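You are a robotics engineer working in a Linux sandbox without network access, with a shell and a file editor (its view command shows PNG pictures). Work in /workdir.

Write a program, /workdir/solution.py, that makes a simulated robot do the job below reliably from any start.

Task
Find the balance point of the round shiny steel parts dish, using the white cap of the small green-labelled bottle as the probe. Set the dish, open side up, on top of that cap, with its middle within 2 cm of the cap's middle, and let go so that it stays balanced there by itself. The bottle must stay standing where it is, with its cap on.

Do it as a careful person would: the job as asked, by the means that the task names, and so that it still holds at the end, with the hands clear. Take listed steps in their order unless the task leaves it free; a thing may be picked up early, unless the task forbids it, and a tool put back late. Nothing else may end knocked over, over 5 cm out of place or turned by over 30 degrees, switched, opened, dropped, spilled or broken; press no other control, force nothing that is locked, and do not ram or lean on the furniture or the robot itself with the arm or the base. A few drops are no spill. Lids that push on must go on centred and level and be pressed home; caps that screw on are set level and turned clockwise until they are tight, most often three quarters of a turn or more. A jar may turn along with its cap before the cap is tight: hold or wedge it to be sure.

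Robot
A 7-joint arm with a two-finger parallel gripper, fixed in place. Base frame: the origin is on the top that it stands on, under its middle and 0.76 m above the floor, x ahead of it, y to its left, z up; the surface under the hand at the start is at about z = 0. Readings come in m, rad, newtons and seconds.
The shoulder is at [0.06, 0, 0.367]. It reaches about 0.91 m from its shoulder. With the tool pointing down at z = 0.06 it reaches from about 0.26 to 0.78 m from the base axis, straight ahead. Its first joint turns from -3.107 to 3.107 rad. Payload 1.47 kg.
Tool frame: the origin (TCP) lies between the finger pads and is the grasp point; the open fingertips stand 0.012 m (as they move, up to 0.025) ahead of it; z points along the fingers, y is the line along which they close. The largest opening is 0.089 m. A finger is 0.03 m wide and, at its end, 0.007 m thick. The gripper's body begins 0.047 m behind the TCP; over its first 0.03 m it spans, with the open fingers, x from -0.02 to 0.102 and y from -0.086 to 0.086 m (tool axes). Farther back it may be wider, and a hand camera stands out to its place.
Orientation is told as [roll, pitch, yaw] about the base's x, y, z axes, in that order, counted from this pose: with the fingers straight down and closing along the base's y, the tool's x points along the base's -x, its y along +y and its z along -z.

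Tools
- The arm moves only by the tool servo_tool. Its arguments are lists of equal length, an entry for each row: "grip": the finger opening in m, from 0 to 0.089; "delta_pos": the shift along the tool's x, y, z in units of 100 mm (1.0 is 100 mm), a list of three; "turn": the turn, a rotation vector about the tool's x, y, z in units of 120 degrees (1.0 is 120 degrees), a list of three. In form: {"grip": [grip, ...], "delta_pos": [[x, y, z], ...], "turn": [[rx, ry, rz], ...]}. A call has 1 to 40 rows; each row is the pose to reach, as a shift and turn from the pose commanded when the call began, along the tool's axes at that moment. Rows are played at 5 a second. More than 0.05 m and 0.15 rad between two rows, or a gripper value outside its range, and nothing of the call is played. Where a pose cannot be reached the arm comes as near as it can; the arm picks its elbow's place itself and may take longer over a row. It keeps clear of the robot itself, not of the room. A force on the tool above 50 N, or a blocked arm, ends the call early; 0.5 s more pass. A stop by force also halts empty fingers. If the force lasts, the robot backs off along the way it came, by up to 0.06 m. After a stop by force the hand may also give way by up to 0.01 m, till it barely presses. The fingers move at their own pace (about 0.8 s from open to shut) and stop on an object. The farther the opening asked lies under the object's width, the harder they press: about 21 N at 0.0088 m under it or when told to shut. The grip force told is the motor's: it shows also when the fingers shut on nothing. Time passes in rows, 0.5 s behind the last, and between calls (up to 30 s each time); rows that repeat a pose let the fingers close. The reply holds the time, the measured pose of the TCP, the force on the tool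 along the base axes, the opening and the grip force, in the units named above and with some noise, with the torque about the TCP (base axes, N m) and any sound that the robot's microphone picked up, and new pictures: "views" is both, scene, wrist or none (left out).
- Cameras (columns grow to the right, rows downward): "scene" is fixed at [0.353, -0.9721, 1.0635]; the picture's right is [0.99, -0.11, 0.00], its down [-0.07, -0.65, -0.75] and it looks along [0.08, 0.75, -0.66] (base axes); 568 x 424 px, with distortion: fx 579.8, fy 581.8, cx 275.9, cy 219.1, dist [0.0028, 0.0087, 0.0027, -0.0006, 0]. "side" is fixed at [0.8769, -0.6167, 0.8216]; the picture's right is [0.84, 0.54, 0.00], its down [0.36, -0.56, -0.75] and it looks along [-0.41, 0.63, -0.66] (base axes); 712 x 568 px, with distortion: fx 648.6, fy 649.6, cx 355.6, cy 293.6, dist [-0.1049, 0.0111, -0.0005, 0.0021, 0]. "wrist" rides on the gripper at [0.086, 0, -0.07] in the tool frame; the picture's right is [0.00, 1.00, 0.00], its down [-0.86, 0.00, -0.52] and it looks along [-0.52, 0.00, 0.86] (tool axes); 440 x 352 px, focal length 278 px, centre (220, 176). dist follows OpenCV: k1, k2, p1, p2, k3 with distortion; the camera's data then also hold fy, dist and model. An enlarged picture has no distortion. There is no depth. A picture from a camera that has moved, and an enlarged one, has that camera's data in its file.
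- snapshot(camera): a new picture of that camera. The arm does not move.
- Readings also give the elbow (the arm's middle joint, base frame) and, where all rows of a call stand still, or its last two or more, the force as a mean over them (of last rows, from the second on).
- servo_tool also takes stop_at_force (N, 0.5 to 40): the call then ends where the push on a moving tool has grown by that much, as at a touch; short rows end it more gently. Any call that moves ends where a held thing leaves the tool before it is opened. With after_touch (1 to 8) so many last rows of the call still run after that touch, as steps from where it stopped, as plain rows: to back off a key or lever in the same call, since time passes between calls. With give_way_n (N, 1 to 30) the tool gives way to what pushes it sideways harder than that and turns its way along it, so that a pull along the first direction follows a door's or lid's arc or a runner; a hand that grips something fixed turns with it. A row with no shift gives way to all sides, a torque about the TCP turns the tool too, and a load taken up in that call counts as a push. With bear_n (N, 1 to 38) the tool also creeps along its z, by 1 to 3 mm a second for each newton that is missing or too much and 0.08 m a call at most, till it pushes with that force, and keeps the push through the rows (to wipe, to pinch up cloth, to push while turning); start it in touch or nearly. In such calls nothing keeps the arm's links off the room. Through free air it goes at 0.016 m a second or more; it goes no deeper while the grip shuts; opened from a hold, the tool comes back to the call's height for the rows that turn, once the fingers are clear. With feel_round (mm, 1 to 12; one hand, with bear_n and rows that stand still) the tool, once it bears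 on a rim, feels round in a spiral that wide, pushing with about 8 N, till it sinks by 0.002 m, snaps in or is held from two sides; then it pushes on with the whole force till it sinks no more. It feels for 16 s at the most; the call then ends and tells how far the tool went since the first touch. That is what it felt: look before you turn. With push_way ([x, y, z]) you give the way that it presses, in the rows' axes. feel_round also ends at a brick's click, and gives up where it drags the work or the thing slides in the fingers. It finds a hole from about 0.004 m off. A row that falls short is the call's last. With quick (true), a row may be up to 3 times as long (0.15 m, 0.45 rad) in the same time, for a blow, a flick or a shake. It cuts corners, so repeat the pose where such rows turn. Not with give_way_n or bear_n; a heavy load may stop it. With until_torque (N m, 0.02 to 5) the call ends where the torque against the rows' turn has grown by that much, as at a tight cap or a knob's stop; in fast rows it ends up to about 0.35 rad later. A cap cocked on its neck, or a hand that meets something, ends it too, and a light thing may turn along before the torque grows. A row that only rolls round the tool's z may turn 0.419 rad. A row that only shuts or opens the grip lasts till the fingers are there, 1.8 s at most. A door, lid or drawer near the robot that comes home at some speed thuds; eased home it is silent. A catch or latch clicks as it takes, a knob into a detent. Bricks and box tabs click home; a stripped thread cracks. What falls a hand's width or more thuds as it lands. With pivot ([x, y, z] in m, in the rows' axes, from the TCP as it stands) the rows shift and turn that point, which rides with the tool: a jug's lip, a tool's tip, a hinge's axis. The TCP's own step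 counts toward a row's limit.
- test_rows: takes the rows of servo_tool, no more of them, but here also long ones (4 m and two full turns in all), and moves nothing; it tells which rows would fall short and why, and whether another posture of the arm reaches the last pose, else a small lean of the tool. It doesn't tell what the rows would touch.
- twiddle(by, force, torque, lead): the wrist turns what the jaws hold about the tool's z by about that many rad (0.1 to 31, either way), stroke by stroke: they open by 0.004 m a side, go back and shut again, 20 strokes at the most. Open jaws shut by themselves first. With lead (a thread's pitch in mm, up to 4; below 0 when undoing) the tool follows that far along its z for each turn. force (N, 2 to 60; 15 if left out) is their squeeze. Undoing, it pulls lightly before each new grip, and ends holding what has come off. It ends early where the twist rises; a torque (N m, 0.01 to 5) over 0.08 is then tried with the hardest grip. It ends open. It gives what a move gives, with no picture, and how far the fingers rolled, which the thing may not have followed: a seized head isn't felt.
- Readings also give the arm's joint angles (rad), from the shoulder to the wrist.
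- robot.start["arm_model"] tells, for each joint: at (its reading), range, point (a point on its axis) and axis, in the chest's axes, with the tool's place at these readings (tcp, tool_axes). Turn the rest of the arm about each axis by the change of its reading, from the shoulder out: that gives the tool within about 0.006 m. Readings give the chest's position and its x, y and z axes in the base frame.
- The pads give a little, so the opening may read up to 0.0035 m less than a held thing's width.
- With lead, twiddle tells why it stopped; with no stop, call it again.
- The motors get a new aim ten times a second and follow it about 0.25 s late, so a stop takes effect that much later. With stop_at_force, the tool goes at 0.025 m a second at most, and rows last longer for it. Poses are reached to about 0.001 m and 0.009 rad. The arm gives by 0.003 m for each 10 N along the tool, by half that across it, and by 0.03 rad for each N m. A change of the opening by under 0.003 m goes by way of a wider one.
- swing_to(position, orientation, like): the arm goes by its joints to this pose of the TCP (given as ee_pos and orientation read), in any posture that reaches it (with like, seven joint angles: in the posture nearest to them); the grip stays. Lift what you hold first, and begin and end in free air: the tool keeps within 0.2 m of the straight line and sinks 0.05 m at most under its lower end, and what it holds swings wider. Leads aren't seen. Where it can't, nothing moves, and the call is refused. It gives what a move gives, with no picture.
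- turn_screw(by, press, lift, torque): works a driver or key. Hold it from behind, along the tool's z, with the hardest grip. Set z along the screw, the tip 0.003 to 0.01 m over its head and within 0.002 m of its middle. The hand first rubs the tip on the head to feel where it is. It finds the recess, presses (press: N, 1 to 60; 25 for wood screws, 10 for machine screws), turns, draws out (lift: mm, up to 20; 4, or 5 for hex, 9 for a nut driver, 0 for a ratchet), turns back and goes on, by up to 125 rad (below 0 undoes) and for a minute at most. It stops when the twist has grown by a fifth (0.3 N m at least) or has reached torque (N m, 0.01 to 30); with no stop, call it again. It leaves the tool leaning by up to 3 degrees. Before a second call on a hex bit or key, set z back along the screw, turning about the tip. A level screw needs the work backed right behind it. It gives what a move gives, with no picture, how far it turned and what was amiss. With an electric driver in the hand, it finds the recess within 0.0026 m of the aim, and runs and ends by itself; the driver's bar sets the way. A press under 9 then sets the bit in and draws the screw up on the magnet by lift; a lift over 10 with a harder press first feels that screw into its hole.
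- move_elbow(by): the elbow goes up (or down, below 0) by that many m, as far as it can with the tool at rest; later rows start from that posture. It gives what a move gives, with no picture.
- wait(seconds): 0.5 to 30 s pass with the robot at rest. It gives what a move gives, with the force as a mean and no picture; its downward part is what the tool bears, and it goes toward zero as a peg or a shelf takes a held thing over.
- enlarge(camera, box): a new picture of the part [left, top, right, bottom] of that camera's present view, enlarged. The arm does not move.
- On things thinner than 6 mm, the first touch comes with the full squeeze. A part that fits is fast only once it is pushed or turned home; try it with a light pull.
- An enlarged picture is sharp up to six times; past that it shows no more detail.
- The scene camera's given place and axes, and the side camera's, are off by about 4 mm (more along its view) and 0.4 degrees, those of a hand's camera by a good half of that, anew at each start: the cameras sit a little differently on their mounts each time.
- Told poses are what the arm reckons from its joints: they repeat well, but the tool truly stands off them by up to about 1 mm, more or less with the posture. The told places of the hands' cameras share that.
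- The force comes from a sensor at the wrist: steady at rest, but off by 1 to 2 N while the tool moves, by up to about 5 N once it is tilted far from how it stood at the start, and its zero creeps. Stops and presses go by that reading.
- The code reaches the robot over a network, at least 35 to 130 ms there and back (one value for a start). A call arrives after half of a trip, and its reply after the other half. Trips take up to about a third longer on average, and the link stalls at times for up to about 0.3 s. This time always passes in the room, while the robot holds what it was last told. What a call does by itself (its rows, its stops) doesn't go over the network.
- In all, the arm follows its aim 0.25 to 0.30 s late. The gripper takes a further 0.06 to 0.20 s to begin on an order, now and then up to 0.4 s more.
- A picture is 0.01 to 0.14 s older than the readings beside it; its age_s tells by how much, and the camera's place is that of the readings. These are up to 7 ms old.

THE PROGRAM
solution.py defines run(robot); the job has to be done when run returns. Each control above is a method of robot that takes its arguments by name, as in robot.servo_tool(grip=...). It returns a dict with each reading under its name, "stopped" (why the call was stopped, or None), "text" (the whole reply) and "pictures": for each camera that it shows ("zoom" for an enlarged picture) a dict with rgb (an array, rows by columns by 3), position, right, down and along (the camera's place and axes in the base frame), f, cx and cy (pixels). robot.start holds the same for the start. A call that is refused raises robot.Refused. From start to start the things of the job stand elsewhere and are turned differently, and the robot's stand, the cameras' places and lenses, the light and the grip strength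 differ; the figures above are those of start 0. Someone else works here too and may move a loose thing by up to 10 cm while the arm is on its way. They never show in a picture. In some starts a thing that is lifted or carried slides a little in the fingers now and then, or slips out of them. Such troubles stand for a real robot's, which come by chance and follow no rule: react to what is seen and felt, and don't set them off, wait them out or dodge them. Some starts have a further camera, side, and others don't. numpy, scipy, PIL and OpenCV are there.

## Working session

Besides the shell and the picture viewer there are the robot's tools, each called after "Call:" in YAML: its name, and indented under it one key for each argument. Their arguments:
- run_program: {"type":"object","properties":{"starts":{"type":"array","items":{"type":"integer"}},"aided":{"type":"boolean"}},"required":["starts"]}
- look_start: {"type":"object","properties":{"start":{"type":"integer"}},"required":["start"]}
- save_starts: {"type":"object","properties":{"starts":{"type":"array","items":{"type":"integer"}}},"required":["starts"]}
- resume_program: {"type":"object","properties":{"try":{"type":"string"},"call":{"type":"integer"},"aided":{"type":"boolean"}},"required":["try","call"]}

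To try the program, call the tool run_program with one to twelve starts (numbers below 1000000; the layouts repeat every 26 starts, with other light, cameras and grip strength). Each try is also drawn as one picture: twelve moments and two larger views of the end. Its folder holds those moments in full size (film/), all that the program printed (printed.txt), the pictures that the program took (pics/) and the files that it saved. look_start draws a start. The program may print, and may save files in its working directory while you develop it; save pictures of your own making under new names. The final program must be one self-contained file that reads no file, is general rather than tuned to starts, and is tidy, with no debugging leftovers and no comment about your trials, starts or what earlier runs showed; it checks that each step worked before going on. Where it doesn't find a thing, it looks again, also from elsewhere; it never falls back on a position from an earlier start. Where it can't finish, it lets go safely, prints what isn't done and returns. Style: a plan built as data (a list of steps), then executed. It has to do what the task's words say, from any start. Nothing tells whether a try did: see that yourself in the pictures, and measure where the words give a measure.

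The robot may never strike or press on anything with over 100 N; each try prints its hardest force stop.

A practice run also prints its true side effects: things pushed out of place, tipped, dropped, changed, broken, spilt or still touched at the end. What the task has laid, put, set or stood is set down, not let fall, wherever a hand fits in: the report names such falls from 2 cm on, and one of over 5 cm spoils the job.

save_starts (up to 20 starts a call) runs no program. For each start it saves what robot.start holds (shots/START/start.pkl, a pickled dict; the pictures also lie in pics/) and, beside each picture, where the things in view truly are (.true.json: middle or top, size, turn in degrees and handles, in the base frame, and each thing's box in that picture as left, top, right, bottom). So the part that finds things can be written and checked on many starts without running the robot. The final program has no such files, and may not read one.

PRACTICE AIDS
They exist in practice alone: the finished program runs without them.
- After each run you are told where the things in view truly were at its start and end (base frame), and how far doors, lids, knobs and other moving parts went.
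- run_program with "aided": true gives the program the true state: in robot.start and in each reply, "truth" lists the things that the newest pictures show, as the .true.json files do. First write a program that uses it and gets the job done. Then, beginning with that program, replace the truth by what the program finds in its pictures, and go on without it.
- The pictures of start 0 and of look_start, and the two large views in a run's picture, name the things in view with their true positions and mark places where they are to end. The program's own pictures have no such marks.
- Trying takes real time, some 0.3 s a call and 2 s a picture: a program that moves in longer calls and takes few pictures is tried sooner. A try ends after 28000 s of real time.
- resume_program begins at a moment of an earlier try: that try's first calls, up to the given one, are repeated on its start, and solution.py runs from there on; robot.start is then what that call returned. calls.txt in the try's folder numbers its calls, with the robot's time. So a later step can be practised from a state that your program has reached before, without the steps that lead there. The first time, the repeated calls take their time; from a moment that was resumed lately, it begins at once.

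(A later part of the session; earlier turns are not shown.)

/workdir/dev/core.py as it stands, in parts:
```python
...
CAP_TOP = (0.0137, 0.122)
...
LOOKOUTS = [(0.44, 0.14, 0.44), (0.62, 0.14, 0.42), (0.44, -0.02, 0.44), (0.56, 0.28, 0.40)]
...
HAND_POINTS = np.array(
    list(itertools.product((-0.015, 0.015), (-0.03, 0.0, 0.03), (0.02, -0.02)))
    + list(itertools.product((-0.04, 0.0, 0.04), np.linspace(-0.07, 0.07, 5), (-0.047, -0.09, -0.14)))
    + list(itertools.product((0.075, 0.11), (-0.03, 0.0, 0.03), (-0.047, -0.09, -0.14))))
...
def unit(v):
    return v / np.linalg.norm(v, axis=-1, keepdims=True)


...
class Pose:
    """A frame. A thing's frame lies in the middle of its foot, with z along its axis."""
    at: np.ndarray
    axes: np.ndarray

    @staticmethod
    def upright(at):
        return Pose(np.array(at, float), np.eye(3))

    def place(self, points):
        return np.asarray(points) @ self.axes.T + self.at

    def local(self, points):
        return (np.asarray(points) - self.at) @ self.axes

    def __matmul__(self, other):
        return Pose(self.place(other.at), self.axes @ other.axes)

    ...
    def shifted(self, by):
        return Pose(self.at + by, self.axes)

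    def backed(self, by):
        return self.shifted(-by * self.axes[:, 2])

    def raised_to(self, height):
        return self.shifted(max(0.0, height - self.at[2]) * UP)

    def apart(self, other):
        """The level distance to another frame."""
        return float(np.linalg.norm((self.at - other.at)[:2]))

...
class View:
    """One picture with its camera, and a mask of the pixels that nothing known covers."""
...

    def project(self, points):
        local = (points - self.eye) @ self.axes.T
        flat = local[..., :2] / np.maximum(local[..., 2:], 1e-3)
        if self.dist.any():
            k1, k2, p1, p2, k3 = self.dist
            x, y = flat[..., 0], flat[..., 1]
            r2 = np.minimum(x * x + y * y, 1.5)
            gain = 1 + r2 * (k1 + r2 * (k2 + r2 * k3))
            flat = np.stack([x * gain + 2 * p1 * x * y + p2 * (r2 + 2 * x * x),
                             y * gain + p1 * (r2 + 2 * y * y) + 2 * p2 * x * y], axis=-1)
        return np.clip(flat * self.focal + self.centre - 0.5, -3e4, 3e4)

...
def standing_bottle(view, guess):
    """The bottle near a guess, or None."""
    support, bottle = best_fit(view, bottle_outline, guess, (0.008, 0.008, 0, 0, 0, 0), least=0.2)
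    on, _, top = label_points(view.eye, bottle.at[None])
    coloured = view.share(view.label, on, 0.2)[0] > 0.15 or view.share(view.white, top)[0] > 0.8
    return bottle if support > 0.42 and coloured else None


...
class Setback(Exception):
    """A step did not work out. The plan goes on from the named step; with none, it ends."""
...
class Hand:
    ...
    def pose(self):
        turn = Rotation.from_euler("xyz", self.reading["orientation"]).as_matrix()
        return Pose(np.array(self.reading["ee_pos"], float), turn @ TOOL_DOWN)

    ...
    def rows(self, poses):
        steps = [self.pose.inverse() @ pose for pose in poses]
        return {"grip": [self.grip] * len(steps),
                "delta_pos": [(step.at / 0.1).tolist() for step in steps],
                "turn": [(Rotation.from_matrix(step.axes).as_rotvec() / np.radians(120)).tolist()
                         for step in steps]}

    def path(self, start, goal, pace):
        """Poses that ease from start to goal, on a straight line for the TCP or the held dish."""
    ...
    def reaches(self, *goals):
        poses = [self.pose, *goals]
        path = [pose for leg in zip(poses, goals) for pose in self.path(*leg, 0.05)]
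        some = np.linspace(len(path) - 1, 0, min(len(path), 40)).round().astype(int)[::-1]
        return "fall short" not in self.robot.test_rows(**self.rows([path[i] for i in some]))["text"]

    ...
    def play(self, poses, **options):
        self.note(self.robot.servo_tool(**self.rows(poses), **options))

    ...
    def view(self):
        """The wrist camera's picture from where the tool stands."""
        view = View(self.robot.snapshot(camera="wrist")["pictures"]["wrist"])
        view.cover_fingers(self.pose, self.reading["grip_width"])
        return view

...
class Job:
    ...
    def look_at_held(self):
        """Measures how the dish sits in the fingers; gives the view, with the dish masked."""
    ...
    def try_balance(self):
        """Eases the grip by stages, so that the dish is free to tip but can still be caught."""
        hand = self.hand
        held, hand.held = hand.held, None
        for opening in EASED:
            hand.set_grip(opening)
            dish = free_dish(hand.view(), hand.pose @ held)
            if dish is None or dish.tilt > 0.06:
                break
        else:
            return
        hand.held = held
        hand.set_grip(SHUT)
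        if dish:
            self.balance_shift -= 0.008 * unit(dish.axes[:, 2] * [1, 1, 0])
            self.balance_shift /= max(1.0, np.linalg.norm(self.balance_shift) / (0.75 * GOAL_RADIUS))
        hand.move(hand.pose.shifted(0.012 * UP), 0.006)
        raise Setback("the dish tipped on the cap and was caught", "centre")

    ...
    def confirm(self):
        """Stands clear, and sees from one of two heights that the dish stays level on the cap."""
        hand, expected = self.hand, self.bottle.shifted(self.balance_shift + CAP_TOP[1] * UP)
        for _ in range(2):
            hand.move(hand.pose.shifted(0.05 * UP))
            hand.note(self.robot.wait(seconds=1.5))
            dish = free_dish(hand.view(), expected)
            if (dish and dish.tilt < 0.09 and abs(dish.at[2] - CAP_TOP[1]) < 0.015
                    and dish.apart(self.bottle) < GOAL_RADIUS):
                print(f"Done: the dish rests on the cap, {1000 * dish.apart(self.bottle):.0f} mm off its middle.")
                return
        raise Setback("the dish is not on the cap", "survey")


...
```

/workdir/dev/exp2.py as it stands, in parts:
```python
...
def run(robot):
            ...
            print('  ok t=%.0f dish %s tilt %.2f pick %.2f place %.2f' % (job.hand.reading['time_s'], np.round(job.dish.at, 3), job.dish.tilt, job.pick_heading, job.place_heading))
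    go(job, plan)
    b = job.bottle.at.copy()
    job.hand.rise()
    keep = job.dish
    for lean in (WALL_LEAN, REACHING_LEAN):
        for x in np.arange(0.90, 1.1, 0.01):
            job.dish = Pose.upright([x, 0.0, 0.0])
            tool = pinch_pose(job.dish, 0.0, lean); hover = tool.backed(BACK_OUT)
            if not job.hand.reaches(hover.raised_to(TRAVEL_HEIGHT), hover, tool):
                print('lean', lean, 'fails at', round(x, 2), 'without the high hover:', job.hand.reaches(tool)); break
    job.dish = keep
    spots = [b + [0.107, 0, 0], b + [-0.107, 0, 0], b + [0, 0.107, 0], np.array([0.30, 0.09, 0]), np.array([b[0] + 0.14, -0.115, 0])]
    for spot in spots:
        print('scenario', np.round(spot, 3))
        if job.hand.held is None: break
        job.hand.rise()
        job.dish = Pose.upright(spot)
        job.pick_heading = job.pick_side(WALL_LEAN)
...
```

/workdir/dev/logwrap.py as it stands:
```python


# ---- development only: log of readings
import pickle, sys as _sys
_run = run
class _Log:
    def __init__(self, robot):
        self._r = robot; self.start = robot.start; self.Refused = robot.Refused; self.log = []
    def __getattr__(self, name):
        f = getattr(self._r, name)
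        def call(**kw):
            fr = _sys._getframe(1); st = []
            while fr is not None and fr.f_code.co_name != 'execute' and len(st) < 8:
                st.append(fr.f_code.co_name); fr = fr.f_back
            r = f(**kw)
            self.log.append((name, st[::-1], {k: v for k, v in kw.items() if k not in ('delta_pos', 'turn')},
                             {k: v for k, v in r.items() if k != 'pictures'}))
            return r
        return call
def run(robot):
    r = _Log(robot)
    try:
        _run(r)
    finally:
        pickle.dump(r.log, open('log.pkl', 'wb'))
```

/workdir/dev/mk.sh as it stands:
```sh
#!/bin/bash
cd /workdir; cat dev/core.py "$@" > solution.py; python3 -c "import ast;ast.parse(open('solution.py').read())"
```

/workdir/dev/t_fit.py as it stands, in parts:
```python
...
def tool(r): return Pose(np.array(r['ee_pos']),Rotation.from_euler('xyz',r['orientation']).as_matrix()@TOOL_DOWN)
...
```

Call:
resume_program:
  try: "011_start47"
  call: 48
  aided: true

```text
start 47: the program ran to its end; ended at 137 s after 56 calls; force stops 0; side effects: none; picture: runs/013_start47/film.png
truly, at the start (base frame, m): steel parts dish middle [0.75, 0.015, 0.021], turned 0.0 degrees; lid middle [0.418, 0.07, 0.114], turned 94.0 degrees; lid middle [0.5, -0.29, 0.21], turned 10.0 degrees; water bottle middle [0.5, -0.29, 0.107], turned 10.0 degrees; dock switch middle [0.302, -0.281, 0.023], turned to -12.0 degrees (shut -12.0, open 12.0); screen heating plate plug middle [0.37, -0.172, 0.012], turned 0.0 degrees; screen heating plate cord middle [0.368, -0.266, 0.012]; battery charging dock cord middle [0.231, -0.227, 0.016]; screen heating plate middle [0.3, -0.405, 0.038], turned 0.0 degrees; battery charging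 dock plug middle [0.23, -0.172, 0.012], turned 0.0 degrees; battery charging dock middle [0.235, -0.28, 0.01], turned 0.0 degrees; heater dial middle [0.315, -0.484, 0.034], turned to 0.0 degrees (shut 0.0, open 216.0); screw tub middle [0.619, -0.289, 0.016], turned 0.0 degrees; flux cleaner bottle middle [0.418, 0.07, 0.059], turned 94.0 degrees; glue curing box plug middle [0.04, -0.172, 0.012], turned 0.0 degrees; glue curing box cord middle [0.039, -0.25, 0.013]
truly, at the end (base frame, m): steel parts dish middle [0.823, 0.0, 0.021], turned 1.0 degrees; lid middle [0.418, 0.07, 0.114], turned 94.0 degrees; vacuum laminator plug middle [0.695, -0.175, 0.012], turned 0.0 degrees; socket block lead middle [0.768, -0.213, 0.005]; phone charger middle [0.833, -0.215, 0.054], turned 0.0 degrees; socket block middle [0.833, -0.214, 0.016], turned 0.0 degrees; charging plug middle [0.895, -0.201, 0.003], turned 95.0 degrees; vacuum laminator cord middle [0.683, -0.289, 0.01]; alcohol spray bottle middle [0.773, -0.315, 0.075], turned 0.0 degrees; screw tub middle [0.619, -0.289, 0.016], turned 0.0 degrees; flux cleaner bottle middle [0.418, 0.07, 0.059], turned 94.0 degrees; spray pump middle [0.773, -0.315, 0.164], slid to -0.0 (shut 0.0, open 0.006); black wire middle [0.809, -0.342, 0.003]; water bottle middle [0.5, -0.29, 0.107], turned 10.0 degrees; charging cable middle [0.89, -0.341, 0.03]; lid middle [0.5, -0.29, 0.21], turned 10.0 degrees
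truly, parts that move: dock switch turns from -12 (shut) to 12 (open) degrees: -12 at the start, -12 to -12 on the way, -12 at the end; heater dial turns from 0 (shut) to 216 (open) degrees: 0 at the start, 0 to 0 on the way, 0 at the end; spray pump slides from 0 (shut) to 6 (open) mm: -0 at the start, -0 to -0 on the way, -0 at the end
lean 0.8 0.0
pinch [0.8794, -0.001, 0.0387] [-0.1, -0.2, -3.0] 0.006 [0.952, -0.001, 0.052] 25 
lift [0.8029, -0.0003, 0.0702] [-0.3, 0.0, -3.0] 0.006 [0.875, 0.0, 0.052] 0 [ 1. 53. 62.]
back [0.7824, -0.0008, 0.0952] [-0.1, 0.0, 0.1] 0.0348 [0.875, -0.001, 0.021] 0 
lean 0.65 -0.0006842803987224706
pinch [0.8022, 0.0001, 0.0402] [-0.3, 0.0, -3.1] 0.006 [0.877, 0.0, 0.041] 16 
lift [0.7512, 0.0006, 0.0692] [-0.2, 0.1, -3.1] 0.006 [0.824, 0.0, 0.049] 0 [ 0. 53. 64.]
back [0.731, 0.0001, 0.0979] [0.0, -0.1, 0.1] 0.0348 [0.824, -0.001, 0.021] 0 
lean 0.35 0.00015224572112356528
pinch [0.7513, -0.0, 0.0401] [0.4, -0.1, 0.2] 0.006 [0.823, -0.001, 0.021] 0 
lift [0.7509, -0.0001, 0.0698] [-0.3, 0.3, -3.0] 0.006 [0.823, 0.0, 0.05] 0 [ 1. 53. 62.]
back [0.7309, 0.0001, 0.0969] [-0.1, 0.3, -0.1] 0.0348 [0.823, 0.0, 0.021] 0
```

```bash
cd /workdir && sed -n 1,66p dev/core.py; echo ...; sed -n '/^class Job/,/def pick_side/p' dev/core.py; awk 'length>100{print FNR": "$0}' dev/core.py
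```

```text
"""Balances the steel parts dish on the cap of the green-labelled bottle.

The dish is pinched by its wall, centred over the cap by sight and lowered by feel. The grip is
then eased so that the cap alone bears it: if it tips it is caught and shifted, if it stays level
the hand leaves. PLAN, at the end of the file, lists the steps.
"""
import itertools
from dataclasses import dataclass
from typing import Callable

import cv2
import numpy as np
from scipy import ndimage
from scipy.spatial.transform import Rotation

UP = np.array([0.0, 0.0, 1.0])
TOOL_DOWN = np.diag([-1.0, 1.0, -1.0])

# The things' shapes, as rings: (radius, height over the foot) in metres.
DISH_RIM = (0.0745, 0.042)
DISH_FLOOR = (0.0625, 0.0145)
DISH_BELLY = (0.065, 0.014)
CAP_TOP = (0.0137, 0.122)
CAP_SKIRT = (0.0137, 0.106)
LABEL_TOP = (0.0227, 0.086)
LABEL_FOOT = (0.0227, 0.011)

# The pinch: where the TCP sits on the dish's wall, and how far that wall leans outward (rad).
PINCH = (0.0715, 0.040)
WALL_LEAN = 0.35

# Finger openings (m).
ASTRIDE, EASED, SHUT = 0.035, (0.013, 0.020), 0.0
WALL_WIDTHS = (0.0015, 0.011)

TRAVEL_HEIGHT = 0.20
BACK_OUT = 0.06
GOAL_RADIUS = 0.02
SEEN = 0.5
MAX_SETBACKS = 24

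LOOKOUTS = [(0.44, 0.14, 0.44), (0.62, 0.14, 0.42), (0.44, -0.02, 0.44), (0.56, 0.28, 0.40)]
ELBOW_UP = [0.35, -0.4, 0.0, 2.0, 0.0, 1.2, -1.3]
SHOULDER = np.array([0.06, 0.0, 0.367])
WRIST = (0.0, 0.0, -0.29)
EASY_STRETCH, FULL_STRETCH = 0.45, 0.72

# Turns of the hand round the dish, from the side that faces the robot. Negative ones bring it to
# the bench's open side.
PICK_TURNS = (0.0, -0.45, -0.9, -1.35, -1.8, -2.25, -2.7, 0.45, 0.9)
PLACE_TURNS = (0.0, -0.45, -0.9, -1.35, -1.8)

# A hand that leans more than the wall reaches farther, and tilts the dish as it shuts.
PICK_LEANS = (WALL_LEAN, 0.5, 0.65, 0.8)

# Points that span the fingers, the gripper's body and its camera, in the tool frame.
HAND_POINTS = np.array(
    list(itertools.product((-0.015, 0.015), (-0.03, 0.0, 0.03), (0.02, -0.02)))
    + list(itertools.product((-0.04, 0.0, 0.04), np.linspace(-0.07, 0.07, 5), (-0.047, -0.09, -0.14)))
    + list(itertools.product((0.075, 0.11), (-0.03, 0.0, 0.03), (-0.047, -0.09, -0.14))))

# A finger as blocks: half the width, then (z, thickness) at each end, in the tool frame.
FINGERTIPS = 0.025
FINGER_BLOCKS = [(0.015, (FINGERTIPS, 0.007), (-0.012, 0.007)),
                 (0.008, (0.010, 0.014), (-0.015, 0.014)),
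                 (0.014, (-0.012, 0.012), (-0.030, 0.020))]
...
class Job:
    """What is known of the scene, and the steps of the plan."""

    def __init__(self, robot):
        self.robot = robot
        self.hand = Hand(robot)
        self.cameras = [name for name in robot.start["pictures"] if name != "wrist"]
        self.lookouts = itertools.cycle(LOOKOUTS)
        self.fresh_lookout = False
        self.dish = None
        self.bottle = None
        self.pick_heading = 0.0
        self.pick_lean = WALL_LEAN
        self.place_heading = 0.0
        self.balance_shift = np.zeros(3)

    def over_cap(self, gap):
        spot = self.bottle.at + self.balance_shift + (CAP_TOP[1] + gap) * UP
        return self.hand.holding(spot, self.place_heading)

    def look_at_held(self):
        """Measures how the dish sits in the fingers; gives the view, with the dish masked."""
        view, tool = self.hand.view(), self.hand.pose
        dish = free_dish(view, tool @ self.hand.held, tool.at)
        if dish is None:
            raise Setback("the dish does not sit in the fingers as it should", "get ready")
        self.hand.held = tool.inverse() @ dish
        view.cover_dish(dish)
        return view

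    def look_at_resting(self):
        """Measures where the dish lies; gives how far that is from where it was thought to be."""
        view = self.hand.view()
        dish = resting_dish(view, self.dish)
        if dish is None:
            spot = best_spot([dish_evidence(view)], 0.1)
            dish = spot and resting_dish(view, spot)
        if dish is None:
            raise Setback("the dish is not where it was seen", "survey")
        moved, self.dish = dish.apart(self.dish), dish
        return moved

    def off_centre(self):
        """Measures the held dish and the bottle under it; gives how far the dish is off its aim."""
        bottle = standing_bottle(self.look_at_held(), self.bottle)
        if bottle is None:
            raise Setback("the bottle is not under the dish", "survey")
        self.bottle = bottle
        return (self.hand.pose @ self.hand.held).apart(bottle.shifted(self.balance_shift))

    def put_back(self):
        """Stands a held dish on the spot that it came from, and takes the hand away."""
        hand = self.hand
        if hand.held is not None:
            spot = self.dish.at * [1, 1, 0]
            low = hand.holding(spot + 0.03 * UP, self.pick_heading)
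            if (hand.pose @ hand.held).apart(self.dish) > 0.03:
                hand.travel(low.raised_to(TRAVEL_HEIGHT))
            hand.feel_along((low.at[2] - hand.pose.at[2]) * UP, 0.005, 4.0)
            if not hand.reading["stopped"]:
                hand.feel_along(-0.04 * UP, 0.002, 3.0)
            hand.held = None
        self.withdraw()

    def get_ready(self):
        """Frees the hand and swings the arm, elbow up and wrist mid-range, to a lookout."""
        if self.hand.grip < ASTRIDE:
            self.put_back()
        self.hand.rise(0.38)
        turn = Rotation.from_matrix(pinch_axes(0.0) @ TOOL_DOWN).as_euler("xyz").tolist()
        lookout = Pose.upright(next(self.lookouts))
        self.hand.note(self.robot.swing_to(position=lookout.at.tolist(), orientation=turn,
                                           like=ELBOW_UP))
        if self.hand.pose.apart(lookout) > 0.02:
            raise Setback("the arm did not swing to its lookout", "get ready")
        self.fresh_lookout = True

    def survey(self):
        """Finds the bottle, and the dish unless it is held, with all cameras."""
        hand, bottle_maps, dish_maps = self.hand, [], []
        hand.rise()
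        for look in range(len(LOOKOUTS) + 1):
            if look or not (self.fresh_lookout or hand.held):
                hand.move(Pose(np.array(next(self.lookouts)), pinch_axes(0.0)))
            self.fresh_lookout = False
            views = [hand.view() if hand.held is None else self.look_at_held()]
            views += [View(self.robot.snapshot(camera=name)["pictures"][name]) for name in self.cameras]
            bottle_maps += [bottle_evidence(view) for view in views]
            dish_maps += [dish_evidence(view) for view in views if hand.held is None]
            bottle = best_spot(bottle_maps, 0.35)
            dish = self.dish if hand.held else best_spot(dish_maps, 0.35)
            if bottle and dish:
                self.bottle, self.dish = bottle, dish
                return
        raise Setback("no " + ("upright dish" if bottle else "standing bottle") + " was found", None)

    def measure_cap(self):
        """Picks the side from which the dish will be set on the cap, and looks closely from there."""
        hand, top = self.hand, self.bottle.at + CAP_TOP[1] * UP
        headings = sorted((self.bottle.bearing + turn for turn in PLACE_TURNS),
                          key=lambda heading: awkwardness(hand.holding(top, heading)))
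        for heading in headings:
            lookout = hand.holding(top + about("z", heading) @ [0.115, 0.03, 0.115], heading)
            if hand.reaches(lookout, hand.holding(top, heading)):
                break
        else:
            raise Setback("the cap is out of reach", "get ready")
        self.place_heading = heading
        hand.rise(lookout.at[2])
        hand.move(lookout)
        bottle = standing_bottle(hand.view() if hand.held is None else self.look_at_held(), self.bottle)
        if bottle is None:
            raise Setback("the bottle is not where it was seen", "survey")
        self.bottle = bottle

    def pick_side(self):
59:     + list(itertools.product((-0.04, 0.0, 0.04), np.linspace(-0.07, 0.07, 5), (-0.047, -0.09, -0.14)))
149:     """The level gap between the bottle and those parts of the hand that are low enough to hit it."""
150:     points = np.concatenate([tool.backed(by).place(HAND_POINTS) for by in (0, BACK_OUT / 2, BACK_OUT)])
182:     """The rim, the floor's edge where it shows inside the rim, and the belly where it shows outside."""
342:     on = [(radius * np.cos(a), radius * np.sin(a), z) for a in (-0.9, -0.3, 0.3, 0.9) for z in heights]
425:         count = int(np.ceil(1.5 * max(np.linalg.norm(shift) / pace, np.linalg.norm(turn) / 0.13, 0.1)))
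437:         return "fall short" not in self.robot.test_rows(**self.rows([path[i] for i in some]))["text"]
472:         self.play([self.pose.shifted(shift * (i + 1) / count) for i in range(count)], stop_at_force=force)
584:             views += [View(self.robot.snapshot(camera=name)["pictures"][name]) for name in self.cameras]
592:         raise Setback("no " + ("upright dish" if bottle else "standing bottle") + " was found", None)
595:         """Picks the side from which the dish will be set on the cap, and looks closely from there."""
608:         bottle = standing_bottle(hand.view() if hand.held is None else self.look_at_held(), self.bottle)
614:         """The easiest heading and lean at which the hand gets to the dish, well clear of the bottle."""
625:             if self.hand.reaches(tool.backed(BACK_OUT).raised_to(TRAVEL_HEIGHT), tool.backed(BACK_OUT), tool):
650:         if dish is None or dish.apart(self.dish) > 0.01 or np.linalg.norm(hand.pose.at - tool.at) > 0.005:
669:         """Lifts the dish level off the bench: inward if it lay far out, and away from a near bottle."""
684:         """Levels the dish and brings it to just over the cap, measuring both in the same picture."""
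722:             self.balance_shift /= max(1.0, np.linalg.norm(self.balance_shift) / (0.75 * GOAL_RADIUS))
740:                 print(f"Done: the dish rests on the cap, {1000 * dish.apart(self.bottle):.0f} mm off its middle.")
795:         print("Not done: the dish is not balanced on the cap. Steps left: " + ", ".join(undone) + ".")
```

```bash
cd /workdir && python3 - <<'EOF'
s=open('dev/core.py').read()
def rep(a,b,n=1):
    global s
    assert s.count(a)==n,(a,s.count(a))
    s=s.replace(a,b)
rep('''HAND_POINTS = np.array(
    list(itertools.product((-0.015, 0.015), (-0.03, 0.0, 0.03), (0.02, -0.02)))
    + list(itertools.product((-0.04, 0.0, 0.04), np.linspace(-0.07, 0.07, 5), (-0.047, -0.09, -0.14)))
    + list(itertools.product((0.075, 0.11), (-0.03, 0.0, 0.03), (-0.047, -0.09, -0.14))))
''','''HAND_POINTS = np.array([
    *itertools.product((-0.015, 0.015), (-0.03, 0.0, 0.03), (0.02, -0.02)),
    *itertools.product((-0.04, 0.0, 0.04), np.linspace(-0.07, 0.07, 5), (-0.047, -0.09, -0.14)),
    *itertools.product((0.075, 0.11), (-0.03, 0.0, 0.03), (-0.047, -0.09, -0.14))])
''')
rep('''# Finger openings (m).
ASTRIDE, EASED, SHUT = 0.035, (0.013, 0.020), 0.0
WALL_WIDTHS = (0.0015, 0.011)

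TRAVEL_HEIGHT = 0.20
BACK_OUT = 0.06
GOAL_RADIUS = 0.02
SEEN = 0.5
MAX_SETBACKS = 24

LOOKOUTS''','''# Finger openings (m), and the range that they read when shut on the wall.
ASTRIDE, EASED, SHUT = 0.035, (0.013, 0.020), 0.0
WALL_WIDTHS = (0.0015, 0.011)

TRAVEL_HEIGHT = 0.20    # of the TCP: a held dish passes over the cap
BACK_OUT = 0.06         # along the fingers: they are clear of the rim
GOAL_RADIUS = 0.02      # from the cap's middle to the dish's
SEEN = 0.5              # least edge support for the dish's outline
MAX_SETBACKS = 24

# The arm: places to overlook the bench from, a roomy posture, and its stretch (m).
LOOKOUTS''')
rep('''    """The level gap between the bottle and those parts of the hand that are low enough to hit it."""
    points = np.concatenate([tool.backed(by).place(HAND_POINTS) for by in (0, BACK_OUT / 2, BACK_OUT)])
''','''    """The level gap between the bottle and the parts of the hand that are low enough to hit it."""
    points = np.concatenate([tool.backed(k * BACK_OUT).place(HAND_POINTS) for k in (0, 0.5, 1)])
''')
rep('''"""The rim, the floor's edge where it shows inside the rim, and the belly where it shows outside."""''','''"""The rim, the floor's edge as far as it shows inside, and the belly as it shows outside."""''')
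rep('''    on = [(radius * np.cos(a), radius * np.sin(a), z) for a in (-0.9, -0.3, 0.3, 0.9) for z in heights]
''','''    on = [(radius * np.cos(angle), radius * np.sin(angle), z)
          for angle in (-0.9, -0.3, 0.3, 0.9) for z in heights]
''')
rep('''        count = int(np.ceil(1.5 * max(np.linalg.norm(shift) / pace, np.linalg.norm(turn) / 0.13, 0.1)))
''','''        even_rows = max(np.linalg.norm(shift) / pace, np.linalg.norm(turn) / 0.13, 0.1)
        count = int(np.ceil(1.5 * even_rows))
''')
rep('''        return "fall short" not in self.robot.test_rows(**self.rows([path[i] for i in some]))["text"]
''','''        verdict = self.robot.test_rows(**self.rows([path[i] for i in some]))
        return "fall short" not in verdict["text"]
''')
rep('''        self.play([self.pose.shifted(shift * (i + 1) / count) for i in range(count)], stop_at_force=force)
''','''        poses = [self.pose.shifted(shift * (i + 1) / count) for i in range(count)]
        self.play(poses, stop_at_force=force)
''')
rep('''        view = View(self.robot.snapshot(camera="wrist")["pictures"]["wrist"])
''','''        view = View.take(self.robot, "wrist")
''')
rep('''    def project(self, points):''','''    @staticmethod
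    def take(robot, camera):
        return View(robot.snapshot(camera=camera)["pictures"][camera])

    def project(self, points):''')
rep('''            views = [hand.view() if hand.held is None else self.look_at_held()]
            views += [View(self.robot.snapshot(camera=name)["pictures"][name]) for name in self.cameras]
''','''            views = [self.look_past_hand()] + [View.take(self.robot, name) for name in self.cameras]
''')
rep('''    def look_at_resting(self):''','''    def look_past_hand(self):
        return self.look_at_held() if self.hand.held else self.hand.view()

    def look_at_resting(self):''')
rep('''        raise Setback("no " + ("upright dish" if bottle else "standing bottle") + " was found", None)
''','''        raise Setback(f"no {'upright dish' if bottle else 'standing bottle'} was found", None)
''')
rep('''"""Picks the side from which the dish will be set on the cap, and looks closely from there."""''','''"""Picks the side from which the dish will go on the cap, and looks closely from there."""''')
rep('''standing_bottle(hand.view() if hand.held is None else self.look_at_held(), self.bottle)''','''standing_bottle(self.look_past_hand(), self.bottle)''')
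rep('''"""The easiest heading and lean at which the hand gets to the dish, well clear of the bottle."""''','''"""The easiest heading and lean that bring the hand to the dish, clear of the bottle."""''')
rep('''            if self.hand.reaches(tool.backed(BACK_OUT).raised_to(TRAVEL_HEIGHT), tool.backed(BACK_OUT), tool):
''','''            hover = tool.backed(BACK_OUT)
            if self.hand.reaches(hover.raised_to(TRAVEL_HEIGHT), hover, tool):
''')
rep('''        if dish is None or dish.apart(self.dish) > 0.01 or np.linalg.norm(hand.pose.at - tool.at) > 0.005:
''','''        arrived = np.linalg.norm(hand.pose.at - tool.at) < 0.005
        if not arrived or dish is None or dish.apart(self.dish) > 0.01:
''')
rep('''"""Lifts the dish level off the bench: inward if it lay far out, and away from a near bottle."""''','''"""Lifts the dish off the bench, inward if it lay far out, and away from a near bottle."""''')
rep('''"""Levels the dish and brings it to just over the cap, measuring both in the same picture."""''','''"""Levels the dish and brings it to just over the cap, measuring both in one picture."""''')
rep('''            self.balance_shift -= 0.008 * unit(dish.axes[:, 2] * [1, 1, 0])
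            self.balance_shift /= max(1.0, np.linalg.norm(self.balance_shift) / (0.75 * GOAL_RADIUS))
''','''            shift = self.balance_shift - 0.008 * unit(dish.axes[:, 2] * [1, 1, 0])
            self.balance_shift = shift / max(1.0, np.linalg.norm(shift) / (0.75 * GOAL_RADIUS))
''')
rep('''            if (dish and dish.tilt < 0.09 and abs(dish.at[2] - CAP_TOP[1]) < 0.015
                    and dish.apart(self.bottle) < GOAL_RADIUS):
                print(f"Done: the dish rests on the cap, {1000 * dish.apart(self.bottle):.0f} mm off its middle.")
                return
''','''            if dish is None or dish.tilt > 0.09 or abs(dish.at[2] - CAP_TOP[1]) > 0.015:
                continue
            offset = dish.apart(self.bottle)
            if offset < GOAL_RADIUS:
                print(f"Done: the dish rests on the cap, {1000 * offset:.0f} mm off its middle.")
                return
''')
rep('''        print("Not done: the dish is not balanced on the cap. Steps left: " + ", ".join(undone) + ".")''','''        print(f"Not done: the dish is not balanced on the cap. Steps left: {', '.join(undone)}.")''')
open('dev/core.py','w').write(s)
EOF
awk 'length>100{print FNR": "$0}' dev/core.py; python3 -m pyflakes dev/core.py 2>&1 | head; dev/mk.sh dev/logwrap.py
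```

```text
python3.13: No module named pyflakes
```

Call:
run_program:
  starts: [104,105,106,107,108,109,110,111,112,113,114,115]

```text
start 104: the program ran to its end; ended at 63 s after 49 calls; force stops 0; side effects: none; picture: runs/014_start104/film.png
truly, at the start (base frame, m): steel parts dish middle [0.8, 0.015, 0.021], turned 0.0 degrees; lid middle [0.392, -0.058, 0.114], turned -132.0 degrees; flux cleaner bottle middle [0.392, -0.058, 0.059], turned -132.0 degrees
truly, at the end (base frame, m): steel parts dish middle [0.392, -0.058, 0.142], turned -119.0 degrees; lid middle [0.392, -0.058, 0.114], turned -132.0 degrees; flux cleaner bottle middle [0.392, -0.058, 0.059], turned -132.0 degrees; screen heating plate plug middle [0.42, -0.172, 0.012], turned 0.0 degrees; lid middle [0.55, -0.29, 0.21], turned 10.0 degrees; battery charging dock plug middle [0.28, -0.172, 0.012], turned 0.0 degrees; water bottle middle [0.55, -0.29, 0.107], turned 10.0 degrees; battery charging dock cord middle [0.281, -0.227, 0.016]; screen heating plate cord middle [0.418, -0.266, 0.012]; dock switch middle [0.352, -0.281, 0.023], turned to -12.0 degrees (shut -12.0, open 12.0); battery charging dock middle [0.285, -0.28, 0.01], turned 0.0 degrees
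truly, parts that move: dock switch turns from -12 (shut) to 12 (open) degrees: -12 at the start, -12 to -12 on the way, -12 at the end; spray pump slides from 0 (shut) to 6 (open) mm: -0 at the start, -0 to -0 on the way, -0 at the end
aim: the dish has been moved
aim: the dish has been moved
Done: the dish rests on the cap, 1 mm off its middle.

start 105: the program ran to its end; ended at 54 s after 40 calls; force stops 0; side effects: none; picture: runs/014_start105/film.png
truly, at the start (base frame, m): steel parts dish middle [0.8, 0.015, 0.021], turned 0.0 degrees; lid middle [0.383, 0.064, 0.114], turned 91.0 degrees; flux cleaner bottle middle [0.383, 0.064, 0.059], turned 91.0 degrees
truly, at the end (base frame, m): steel parts dish middle [0.383, 0.064, 0.142], turned -93.0 degrees; lid middle [0.383, 0.064, 0.114], turned 91.0 degrees; flux cleaner bottle middle [0.383, 0.064, 0.059], turned 91.0 degrees; screen heating plate plug middle [0.42, -0.172, 0.012], turned 0.0 degrees; battery charging dock plug middle [0.28, -0.172, 0.012], turned 0.0 degrees
truly, parts that move: dock switch turns from -12 (shut) to 12 (open) degrees: -12 at the start, -12 to -12 on the way, -12 at the end; spray pump slides from 0 (shut) to 6 (open) mm: -0 at the start, -0 to -0 on the way, -0 at the end
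Done: the dish rests on the cap, 1 mm off its middle.

start 106: the program ran to its end; ended at 58 s after 40 calls; force stops 0; side effects: none; picture: runs/014_start106/film.png
truly, at the start (base frame, m): steel parts dish middle [0.75, 0.015, 0.021], turned 0.0 degrees; lid middle [0.343, -0.031, 0.114], turned 34.0 degrees; lid middle [0.5, -0.29, 0.21], turned 10.0 degrees; dock switch middle [0.302, -0.281, 0.023], turned to -12.0 degrees (shut -12.0, open 12.0); screen heating plate plug middle [0.37, -0.172, 0.012], turned 0.0 degrees; water bottle middle [0.5, -0.29, 0.107], turned 10.0 degrees; screen heating plate cord middle [0.368, -0.266, 0.012]; battery charging dock cord middle [0.231, -0.227, 0.016]; battery charging dock plug middle [0.23, -0.172, 0.012], turned 0.0 degrees; battery charging dock middle [0.235, -0.28, 0.01], turned 0.0 degrees; flux cleaner bottle middle [0.343, -0.031, 0.059], turned 34.0 degrees; screen heating plate middle [0.3, -0.405, 0.038], turned 0.0 degrees; glue curing box plug middle [0.04, -0.172, 0.012], turned 0.0 degrees; glue curing box cord middle [0.039, -0.25, 0.013]; screw tub middle [0.619, -0.289, 0.016], turned 0.0 degrees; glue curing box middle [0.02, -0.375, 0.043], turned 0.0 degrees
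truly, at the end (base frame, m): steel parts dish middle [0.344, -0.032, 0.142], turned -110.0 degrees; lid middle [0.343, -0.031, 0.114], turned 34.0 degrees; flux cleaner bottle middle [0.343, -0.031, 0.059], turned 34.0 degrees; screen heating plate plug middle [0.37, -0.172, 0.012], turned 0.0 degrees; battery charging dock plug middle [0.23, -0.172, 0.012], turned 0.0 degrees; lid middle [0.5, -0.29, 0.21], turned 10.0 degrees; battery charging dock cord middle [0.231, -0.227, 0.016]; water bottle middle [0.5, -0.29, 0.107], turned 10.0 degrees; screen heating plate cord middle [0.368, -0.266, 0.012]; dock switch middle [0.302, -0.281, 0.023], turned to -12.0 degrees (shut -12.0, open 12.0); battery charging dock middle [0.235, -0.28, 0.01], turned 0.0 degrees
truly, parts that move: dock switch turns from -12 (shut) to 12 (open) degrees: -12 at the start, -12 to -12 on the way, -12 at the end; spray pump slides from 0 (shut) to 6 (open) mm: -0 at the start, -0 to -0 on the way, -0 at the end
Done: the dish rests on the cap, 2 mm off its middle.

start 107: the program ran to its end; ended at 54 s after 40 calls; force stops 0; side effects: none; picture: runs/014_start107/film.png
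truly, at the start (base frame, m): steel parts dish middle [0.8, 0.015, 0.021], turned 0.0 degrees; lid middle [0.419, -0.061, 0.114], turned -119.0 degrees; flux cleaner bottle middle [0.419, -0.061, 0.059], turned -119.0 degrees; lid middle [0.55, -0.29, 0.21], turned 10.0 degrees; screen heating plate plug middle [0.42, -0.172, 0.012], turned 0.0 degrees; battery charging dock plug middle [0.28, -0.172, 0.012], turned 0.0 degrees; water bottle middle [0.55, -0.29, 0.107], turned 10.0 degrees; screen heating plate cord middle [0.418, -0.266, 0.012]; battery charging dock cord middle [0.281, -0.227, 0.016]; dock switch middle [0.352, -0.281, 0.023], turned to -12.0 degrees (shut -12.0, open 12.0)
truly, at the end (base frame, m): steel parts dish middle [0.42, -0.061, 0.142], turned -110.0 degrees; lid middle [0.419, -0.061, 0.114], turned -119.0 degrees; flux cleaner bottle middle [0.419, -0.061, 0.059], turned -119.0 degrees; screen heating plate plug middle [0.42, -0.172, 0.012], turned 0.0 degrees; lid middle [0.55, -0.29, 0.21], turned 10.0 degrees; battery charging dock plug middle [0.28, -0.172, 0.012], turned 0.0 degrees; water bottle middle [0.55, -0.29, 0.107], turned 10.0 degrees; screen heating plate cord middle [0.418, -0.266, 0.012]; battery charging dock cord middle [0.281, -0.227, 0.016]; dock switch middle [0.352, -0.281, 0.023], turned to -12.0 degrees (shut -12.0, open 12.0); battery charging dock middle [0.285, -0.28, 0.01], turned 0.0 degrees; vacuum laminator plug middle [0.745, -0.175, 0.012], turned 0.0 degrees
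truly, parts that move: dock switch turns from -12 (shut) to 12 (open) degrees: -12 at the start, -12 to -12 on the way, -12 at the end; spray pump slides from 0 (shut) to 6 (open) mm: -0 at the start, -0 to -0 on the way, -0 at the end
Done: the dish rests on the cap, 1 mm off its middle.

start 108: the program ran to its end; ended at 52 s after 40 calls; force stops 0; side effects: none; picture: runs/014_start108/film.png
truly, at the start (base frame, m): steel parts dish middle [0.8, 0.015, 0.021], turned 0.0 degrees; lid middle [0.428, 0.109, 0.114], turned -9.0 degrees; flux cleaner bottle middle [0.428, 0.109, 0.059], turned -9.0 degrees
truly, at the end (base frame, m): steel parts dish middle [0.429, 0.108, 0.142], turned -91.0 degrees; lid middle [0.428, 0.109, 0.114], turned -9.0 degrees; flux cleaner bottle middle [0.428, 0.109, 0.059], turned -9.0 degrees; screen heating plate plug middle [0.42, -0.172, 0.012], turned 0.0 degrees
truly, parts that move: dock switch turns from -12 (shut) to 12 (open) degrees: -12 at the start, -12 to -12 on the way, -12 at the end; spray pump slides from 0 (shut) to 6 (open) mm: -0 at the start, -0 to -0 on the way, -0 at the end; star key slides from 0 (shut) to 1 (open) mm: -0 at the start, -0 to -0 on the way, -0 at the end
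Done: the dish rests on the cap, 1 mm off its middle.

start 109: the program ran to its end; ended at 62 s after 50 calls; force stops 0; side effects: none; picture: runs/014_start109/film.png
truly, at the start (base frame, m): steel parts dish middle [0.85, 0.015, 0.021], turned 0.0 degrees; lid middle [0.44, 0.012, 0.114], turned -168.0 degrees; flux cleaner bottle middle [0.44, 0.012, 0.059], turned -168.0 degrees; battery charging dock plug middle [0.33, -0.172, 0.012], turned 0.0 degrees; screen heating plate plug middle [0.47, -0.172, 0.012], turned 0.0 degrees
truly, at the end (base frame, m): steel parts dish middle [0.44, 0.011, 0.142], turned -112.0 degrees; lid middle [0.44, 0.012, 0.114], turned -168.0 degrees; flux cleaner bottle middle [0.44, 0.012, 0.059], turned -168.0 degrees; screen heating plate plug middle [0.47, -0.172, 0.012], turned 0.0 degrees; battery charging dock plug middle [0.33, -0.172, 0.012], turned 0.0 degrees; lid middle [0.6, -0.29, 0.21], turned 10.0 degrees; battery charging dock cord middle [0.331, -0.227, 0.016]; screen heating plate cord middle [0.468, -0.266, 0.012]
truly, parts that move: dock switch turns from -12 (shut) to 12 (open) degrees: -12 at the start, -12 to -12 on the way, -12 at the end; spray pump slides from 0 (shut) to 6 (open) mm: -0 at the start, -0 to -0 on the way, -0 at the end
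aim: the dish has been moved
aim: the dish has been moved
Done: the dish rests on the cap, 1 mm off its middle.

start 110: the program ran to its end; ended at 59 s after 45 calls; force stops 0; side effects: none; picture: runs/014_start110/film.png
truly, at the start (base frame, m): steel parts dish middle [0.8, 0.015, 0.021], turned 0.0 degrees; lid middle [0.481, -0.1, 0.114], turned 166.0 degrees; flux cleaner bottle middle [0.481, -0.1, 0.059], turned 166.0 degrees; lid middle [0.55, -0.29, 0.21], turned 10.0 degrees; screen heating plate plug middle [0.42, -0.172, 0.012], turned 0.0 degrees; water bottle middle [0.55, -0.29, 0.107], turned 10.0 degrees; vacuum laminator plug middle [0.745, -0.175, 0.012], turned 0.0 degrees; screen heating plate cord middle [0.418, -0.266, 0.012]; battery charging dock plug middle [0.28, -0.172, 0.012], turned 0.0 degrees; dock switch middle [0.352, -0.281, 0.023], turned to -12.0 degrees (shut -12.0, open 12.0); screw tub middle [0.669, -0.289, 0.016], turned 0.0 degrees; battery charging dock cord middle [0.281, -0.227, 0.016]; spray pump middle [0.823, -0.315, 0.164], slid to -0.0 (shut 0.0, open 0.006); vacuum laminator cord middle [0.733, -0.289, 0.01]; battery charging dock middle [0.285, -0.28, 0.01], turned 0.0 degrees
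truly, at the end (base frame, m): steel parts dish middle [0.48, -0.1, 0.142], turned -98.0 degrees; lid middle [0.481, -0.1, 0.114], turned 166.0 degrees; flux cleaner bottle middle [0.481, -0.1, 0.059], turned 166.0 degrees; lid middle [0.55, -0.29, 0.21], turned 10.0 degrees; screen heating plate plug middle [0.42, -0.172, 0.012], turned 0.0 degrees; water bottle middle [0.55, -0.29, 0.107], turned 10.0 degrees; battery charging dock plug middle [0.28, -0.172, 0.012], turned 0.0 degrees; screen heating plate cord middle [0.418, -0.266, 0.012]; battery charging dock cord middle [0.281, -0.227, 0.016]; dock switch middle [0.352, -0.281, 0.023], turned to -12.0 degrees (shut -12.0, open 12.0); vacuum laminator plug middle [0.745, -0.175, 0.012], turned 0.0 degrees; battery charging dock middle [0.285, -0.28, 0.01], turned 0.0 degrees; screw tub middle [0.669, -0.289, 0.016], turned 0.0 degrees
truly, parts that move: dock switch turns from -12 (shut) to 12 (open) degrees: -12 at the start, -12 to -12 on the way, -12 at the end; spray pump slides from 0 (shut) to 6 (open) mm: -0 at the start, -0 to -0 on the way, -0 at the end
aim: the dish has been moved
Done: the dish rests on the cap, 1 mm off its middle.

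start 111: the program ran to its end; ended at 55 s after 40 calls; force stops 0; side effects: none; picture: runs/014_start111/film.png
truly, at the start (base frame, m): steel parts dish middle [0.8, 0.015, 0.021], turned 0.0 degrees; lid middle [0.383, 0.117, 0.114], turned -93.0 degrees; lid middle [0.55, -0.29, 0.21], turned 10.0 degrees; flux cleaner bottle middle [0.383, 0.117, 0.059], turned -93.0 degrees; screen heating plate plug middle [0.42, -0.172, 0.012], turned 0.0 degrees; water bottle middle [0.55, -0.29, 0.107], turned 10.0 degrees; battery charging dock plug middle [0.28, -0.172, 0.012], turned 0.0 degrees; screen heating plate cord middle [0.418, -0.266, 0.012]; dock switch middle [0.352, -0.281, 0.023], turned to -12.0 degrees (shut -12.0, open 12.0); battery charging dock cord middle [0.281, -0.227, 0.016]; battery charging dock middle [0.285, -0.28, 0.01], turned 0.0 degrees; vacuum laminator plug middle [0.745, -0.175, 0.012], turned 0.0 degrees; screw tub middle [0.669, -0.289, 0.016], turned 0.0 degrees
truly, at the end (base frame, m): steel parts dish middle [0.384, 0.117, 0.142], turned -88.0 degrees; lid middle [0.383, 0.117, 0.114], turned -93.0 degrees; flux cleaner bottle middle [0.383, 0.117, 0.059], turned -93.0 degrees
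truly, parts that move: dock switch turns from -12 (shut) to 12 (open) degrees: -12 at the start, -12 to -12 on the way, -12 at the end; spray pump slides from 0 (shut) to 6 (open) mm: -0 at the start, -0 to -0 on the way, -0 at the end
Done: the dish rests on the cap, 1 mm off its middle.

start 112: the program ran to its end; ended at 54 s after 40 calls; force stops 0; side effects: none; picture: runs/014_start112/film.png
truly, at the start (base frame, m): steel parts dish middle [0.75, 0.015, 0.021], turned 0.0 degrees; lid middle [0.406, 0.018, 0.114], turned -76.0 degrees; flux cleaner bottle middle [0.406, 0.018, 0.059], turned -76.0 degrees
truly, at the end (base frame, m): steel parts dish middle [0.406, 0.017, 0.142], turned -101.0 degrees; lid middle [0.406, 0.018, 0.114], turned -76.0 degrees; flux cleaner bottle middle [0.406, 0.018, 0.059], turned -76.0 degrees; screen heating plate plug middle [0.37, -0.172, 0.012], turned 0.0 degrees; lid middle [0.5, -0.29, 0.21], turned 10.0 degrees; battery charging dock plug middle [0.23, -0.172, 0.012], turned 0.0 degrees; water bottle middle [0.5, -0.29, 0.107], turned 10.0 degrees
truly, parts that move: dock switch turns from -12 (shut) to 12 (open) degrees: -12 at the start, -12 to -12 on the way, -12 at the end; spray pump slides from 0 (shut) to 6 (open) mm: -0 at the start, -0 to -0 on the way, -0 at the end
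Done: the dish rests on the cap, 1 mm off its middle.

start 113: the program ran to its end; ended at 62 s after 45 calls; force stops 0; side effects: none; picture: runs/014_start113/film.png
truly, at the start (base frame, m): steel parts dish middle [0.8, 0.015, 0.021], turned 0.0 degrees; lid middle [0.377, -0.058, 0.114], turned -175.0 degrees; lid middle [0.55, -0.29, 0.21], turned 10.0 degrees; water bottle middle [0.55, -0.29, 0.107], turned 10.0 degrees; dock switch middle [0.352, -0.281, 0.023], turned to -12.0 degrees (shut -12.0, open 12.0); screen heating plate middle [0.35, -0.405, 0.038], turned 0.0 degrees; screen heating plate cord middle [0.418, -0.266, 0.012]; battery charging dock middle [0.285, -0.28, 0.01], turned 0.0 degrees; battery charging dock cord middle [0.281, -0.227, 0.016]; screen heating plate plug middle [0.42, -0.172, 0.012], turned 0.0 degrees; battery charging dock plug middle [0.28, -0.172, 0.012], turned 0.0 degrees; heater dial middle [0.365, -0.484, 0.034], turned to 0.0 degrees (shut 0.0, open 216.0); flux cleaner bottle middle [0.377, -0.058, 0.059], turned -175.0 degrees; glue curing box middle [0.07, -0.375, 0.043], turned 0.0 degrees; glue curing box cord middle [0.089, -0.25, 0.013]; UV glue tin middle [0.202, -0.515, 0.006], turned 0.0 degrees
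truly, at the end (base frame, m): steel parts dish middle [0.376, -0.058, 0.142], turned -114.0 degrees; lid middle [0.377, -0.058, 0.114], turned -175.0 degrees; flux cleaner bottle middle [0.377, -0.058, 0.059], turned -175.0 degrees; screen heating plate plug middle [0.42, -0.172, 0.012], turned 0.0 degrees; battery charging dock plug middle [0.28, -0.172, 0.012], turned 0.0 degrees; lid middle [0.55, -0.29, 0.21], turned 10.0 degrees; battery charging dock cord middle [0.281, -0.227, 0.016]; screen heating plate cord middle [0.418, -0.266, 0.012]; water bottle middle [0.55, -0.29, 0.107], turned 10.0 degrees; dock switch middle [0.352, -0.281, 0.023], turned to -12.0 degrees (shut -12.0, open 12.0); battery charging dock middle [0.285, -0.28, 0.01], turned 0.0 degrees
truly, parts that move: dock switch turns from -12 (shut) to 12 (open) degrees: -12 at the start, -12 to -12 on the way, -12 at the end; heater dial turns from 0 (shut) to 216 (open) degrees: 0 at the start, 0 to 0 on the way, 0 at the end; spray pump slides from 0 (shut) to 6 (open) mm: -0 at the start, -0 to -0 on the way, -0 at the end
aim: the dish has been moved
Done: the dish rests on the cap, 1 mm off its middle.

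start 114: the program ran to its end; ended at 62 s after 47 calls; force stops 0; side effects: none; picture: runs/014_start114/film.png
truly, at the start (base frame, m): steel parts dish middle [0.75, 0.015, 0.021], turned 0.0 degrees; lid middle [0.356, 0.02, 0.114], turned 158.0 degrees; flux cleaner bottle middle [0.356, 0.02, 0.059], turned 158.0 degrees; screen heating plate plug middle [0.37, -0.172, 0.012], turned 0.0 degrees; lid middle [0.5, -0.29, 0.21], turned 10.0 degrees
truly, at the end (base frame, m): steel parts dish middle [0.355, 0.019, 0.142], turned -96.0 degrees; lid middle [0.356, 0.02, 0.114], turned 158.0 degrees; flux cleaner bottle middle [0.356, 0.02, 0.059], turned 158.0 degrees; screen heating plate plug middle [0.37, -0.172, 0.012], turned 0.0 degrees; battery charging dock plug middle [0.23, -0.172, 0.012], turned 0.0 degrees; lid middle [0.5, -0.29, 0.21], turned 10.0 degrees; battery charging dock cord middle [0.231, -0.227, 0.016]
truly, parts that move: dock switch turns from -12 (shut) to 12 (open) degrees: -12 at the start, -12 to -12 on the way, -12 at the end; spray pump slides from 0 (shut) to 6 (open) mm: -0 at the start, -0 to -0 on the way, -0 at the end
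aim: the dish has been moved
Done: the dish rests on the cap, 1 mm off its middle.

start 115: the program ran to its end; ended at 57 s after 40 calls; force stops 0; side effects: none; picture: runs/014_start115/film.png
truly, at the start (base frame, m): steel parts dish middle [0.75, 0.015, 0.021], turned 0.0 degrees; lid middle [0.376, 0.011, 0.114], turned -163.0 degrees; lid middle [0.5, -0.29, 0.21], turned 10.0 degrees; dock switch middle [0.302, -0.281, 0.023], turned to -12.0 degrees (shut -12.0, open 12.0); water bottle middle [0.5, -0.29, 0.107], turned 10.0 degrees; screen heating plate cord middle [0.368, -0.266, 0.012]; battery charging dock cord middle [0.231, -0.227, 0.016]; screen heating plate middle [0.3, -0.405, 0.038], turned 0.0 degrees; battery charging dock middle [0.235, -0.28, 0.01], turned 0.0 degrees; screen heating plate plug middle [0.37, -0.172, 0.012], turned 0.0 degrees; battery charging dock plug middle [0.23, -0.172, 0.012], turned 0.0 degrees; heater dial middle [0.315, -0.484, 0.034], turned to 0.0 degrees (shut 0.0, open 216.0); flux cleaner bottle middle [0.376, 0.011, 0.059], turned -163.0 degrees; glue curing box cord middle [0.039, -0.25, 0.013]; glue curing box middle [0.02, -0.375, 0.043], turned 0.0 degrees; glue curing box plug middle [0.04, -0.172, 0.012], turned 0.0 degrees
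truly, at the end (base frame, m): steel parts dish middle [0.375, 0.01, 0.142], turned -102.0 degrees; lid middle [0.376, 0.011, 0.114], turned -163.0 degrees; flux cleaner bottle middle [0.376, 0.011, 0.059], turned -163.0 degrees; screen heating plate plug middle [0.37, -0.172, 0.012], turned 0.0 degrees; battery charging dock plug middle [0.23, -0.172, 0.012], turned 0.0 degrees; lid middle [0.5, -0.29, 0.21], turned 10.0 degrees; battery charging dock cord middle [0.231, -0.227, 0.016]; water bottle middle [0.5, -0.29, 0.107], turned 10.0 degrees; screen heating plate cord middle [0.368, -0.266, 0.012]
truly, parts that move: dock switch turns from -12 (shut) to 12 (open) degrees: -12 at the start, -12 to -12 on the way, -12 at the end; heater dial turns from 0 (shut) to 216 (open) degrees: 0 at the start, 0 to 0 on the way, 0 at the end; spray pump slides from 0 (shut) to 6 (open) mm: -0 at the start, -0 to -0 on the way, -0 at the end
Done: the dish rests on the cap, 2 mm off its middle.
```

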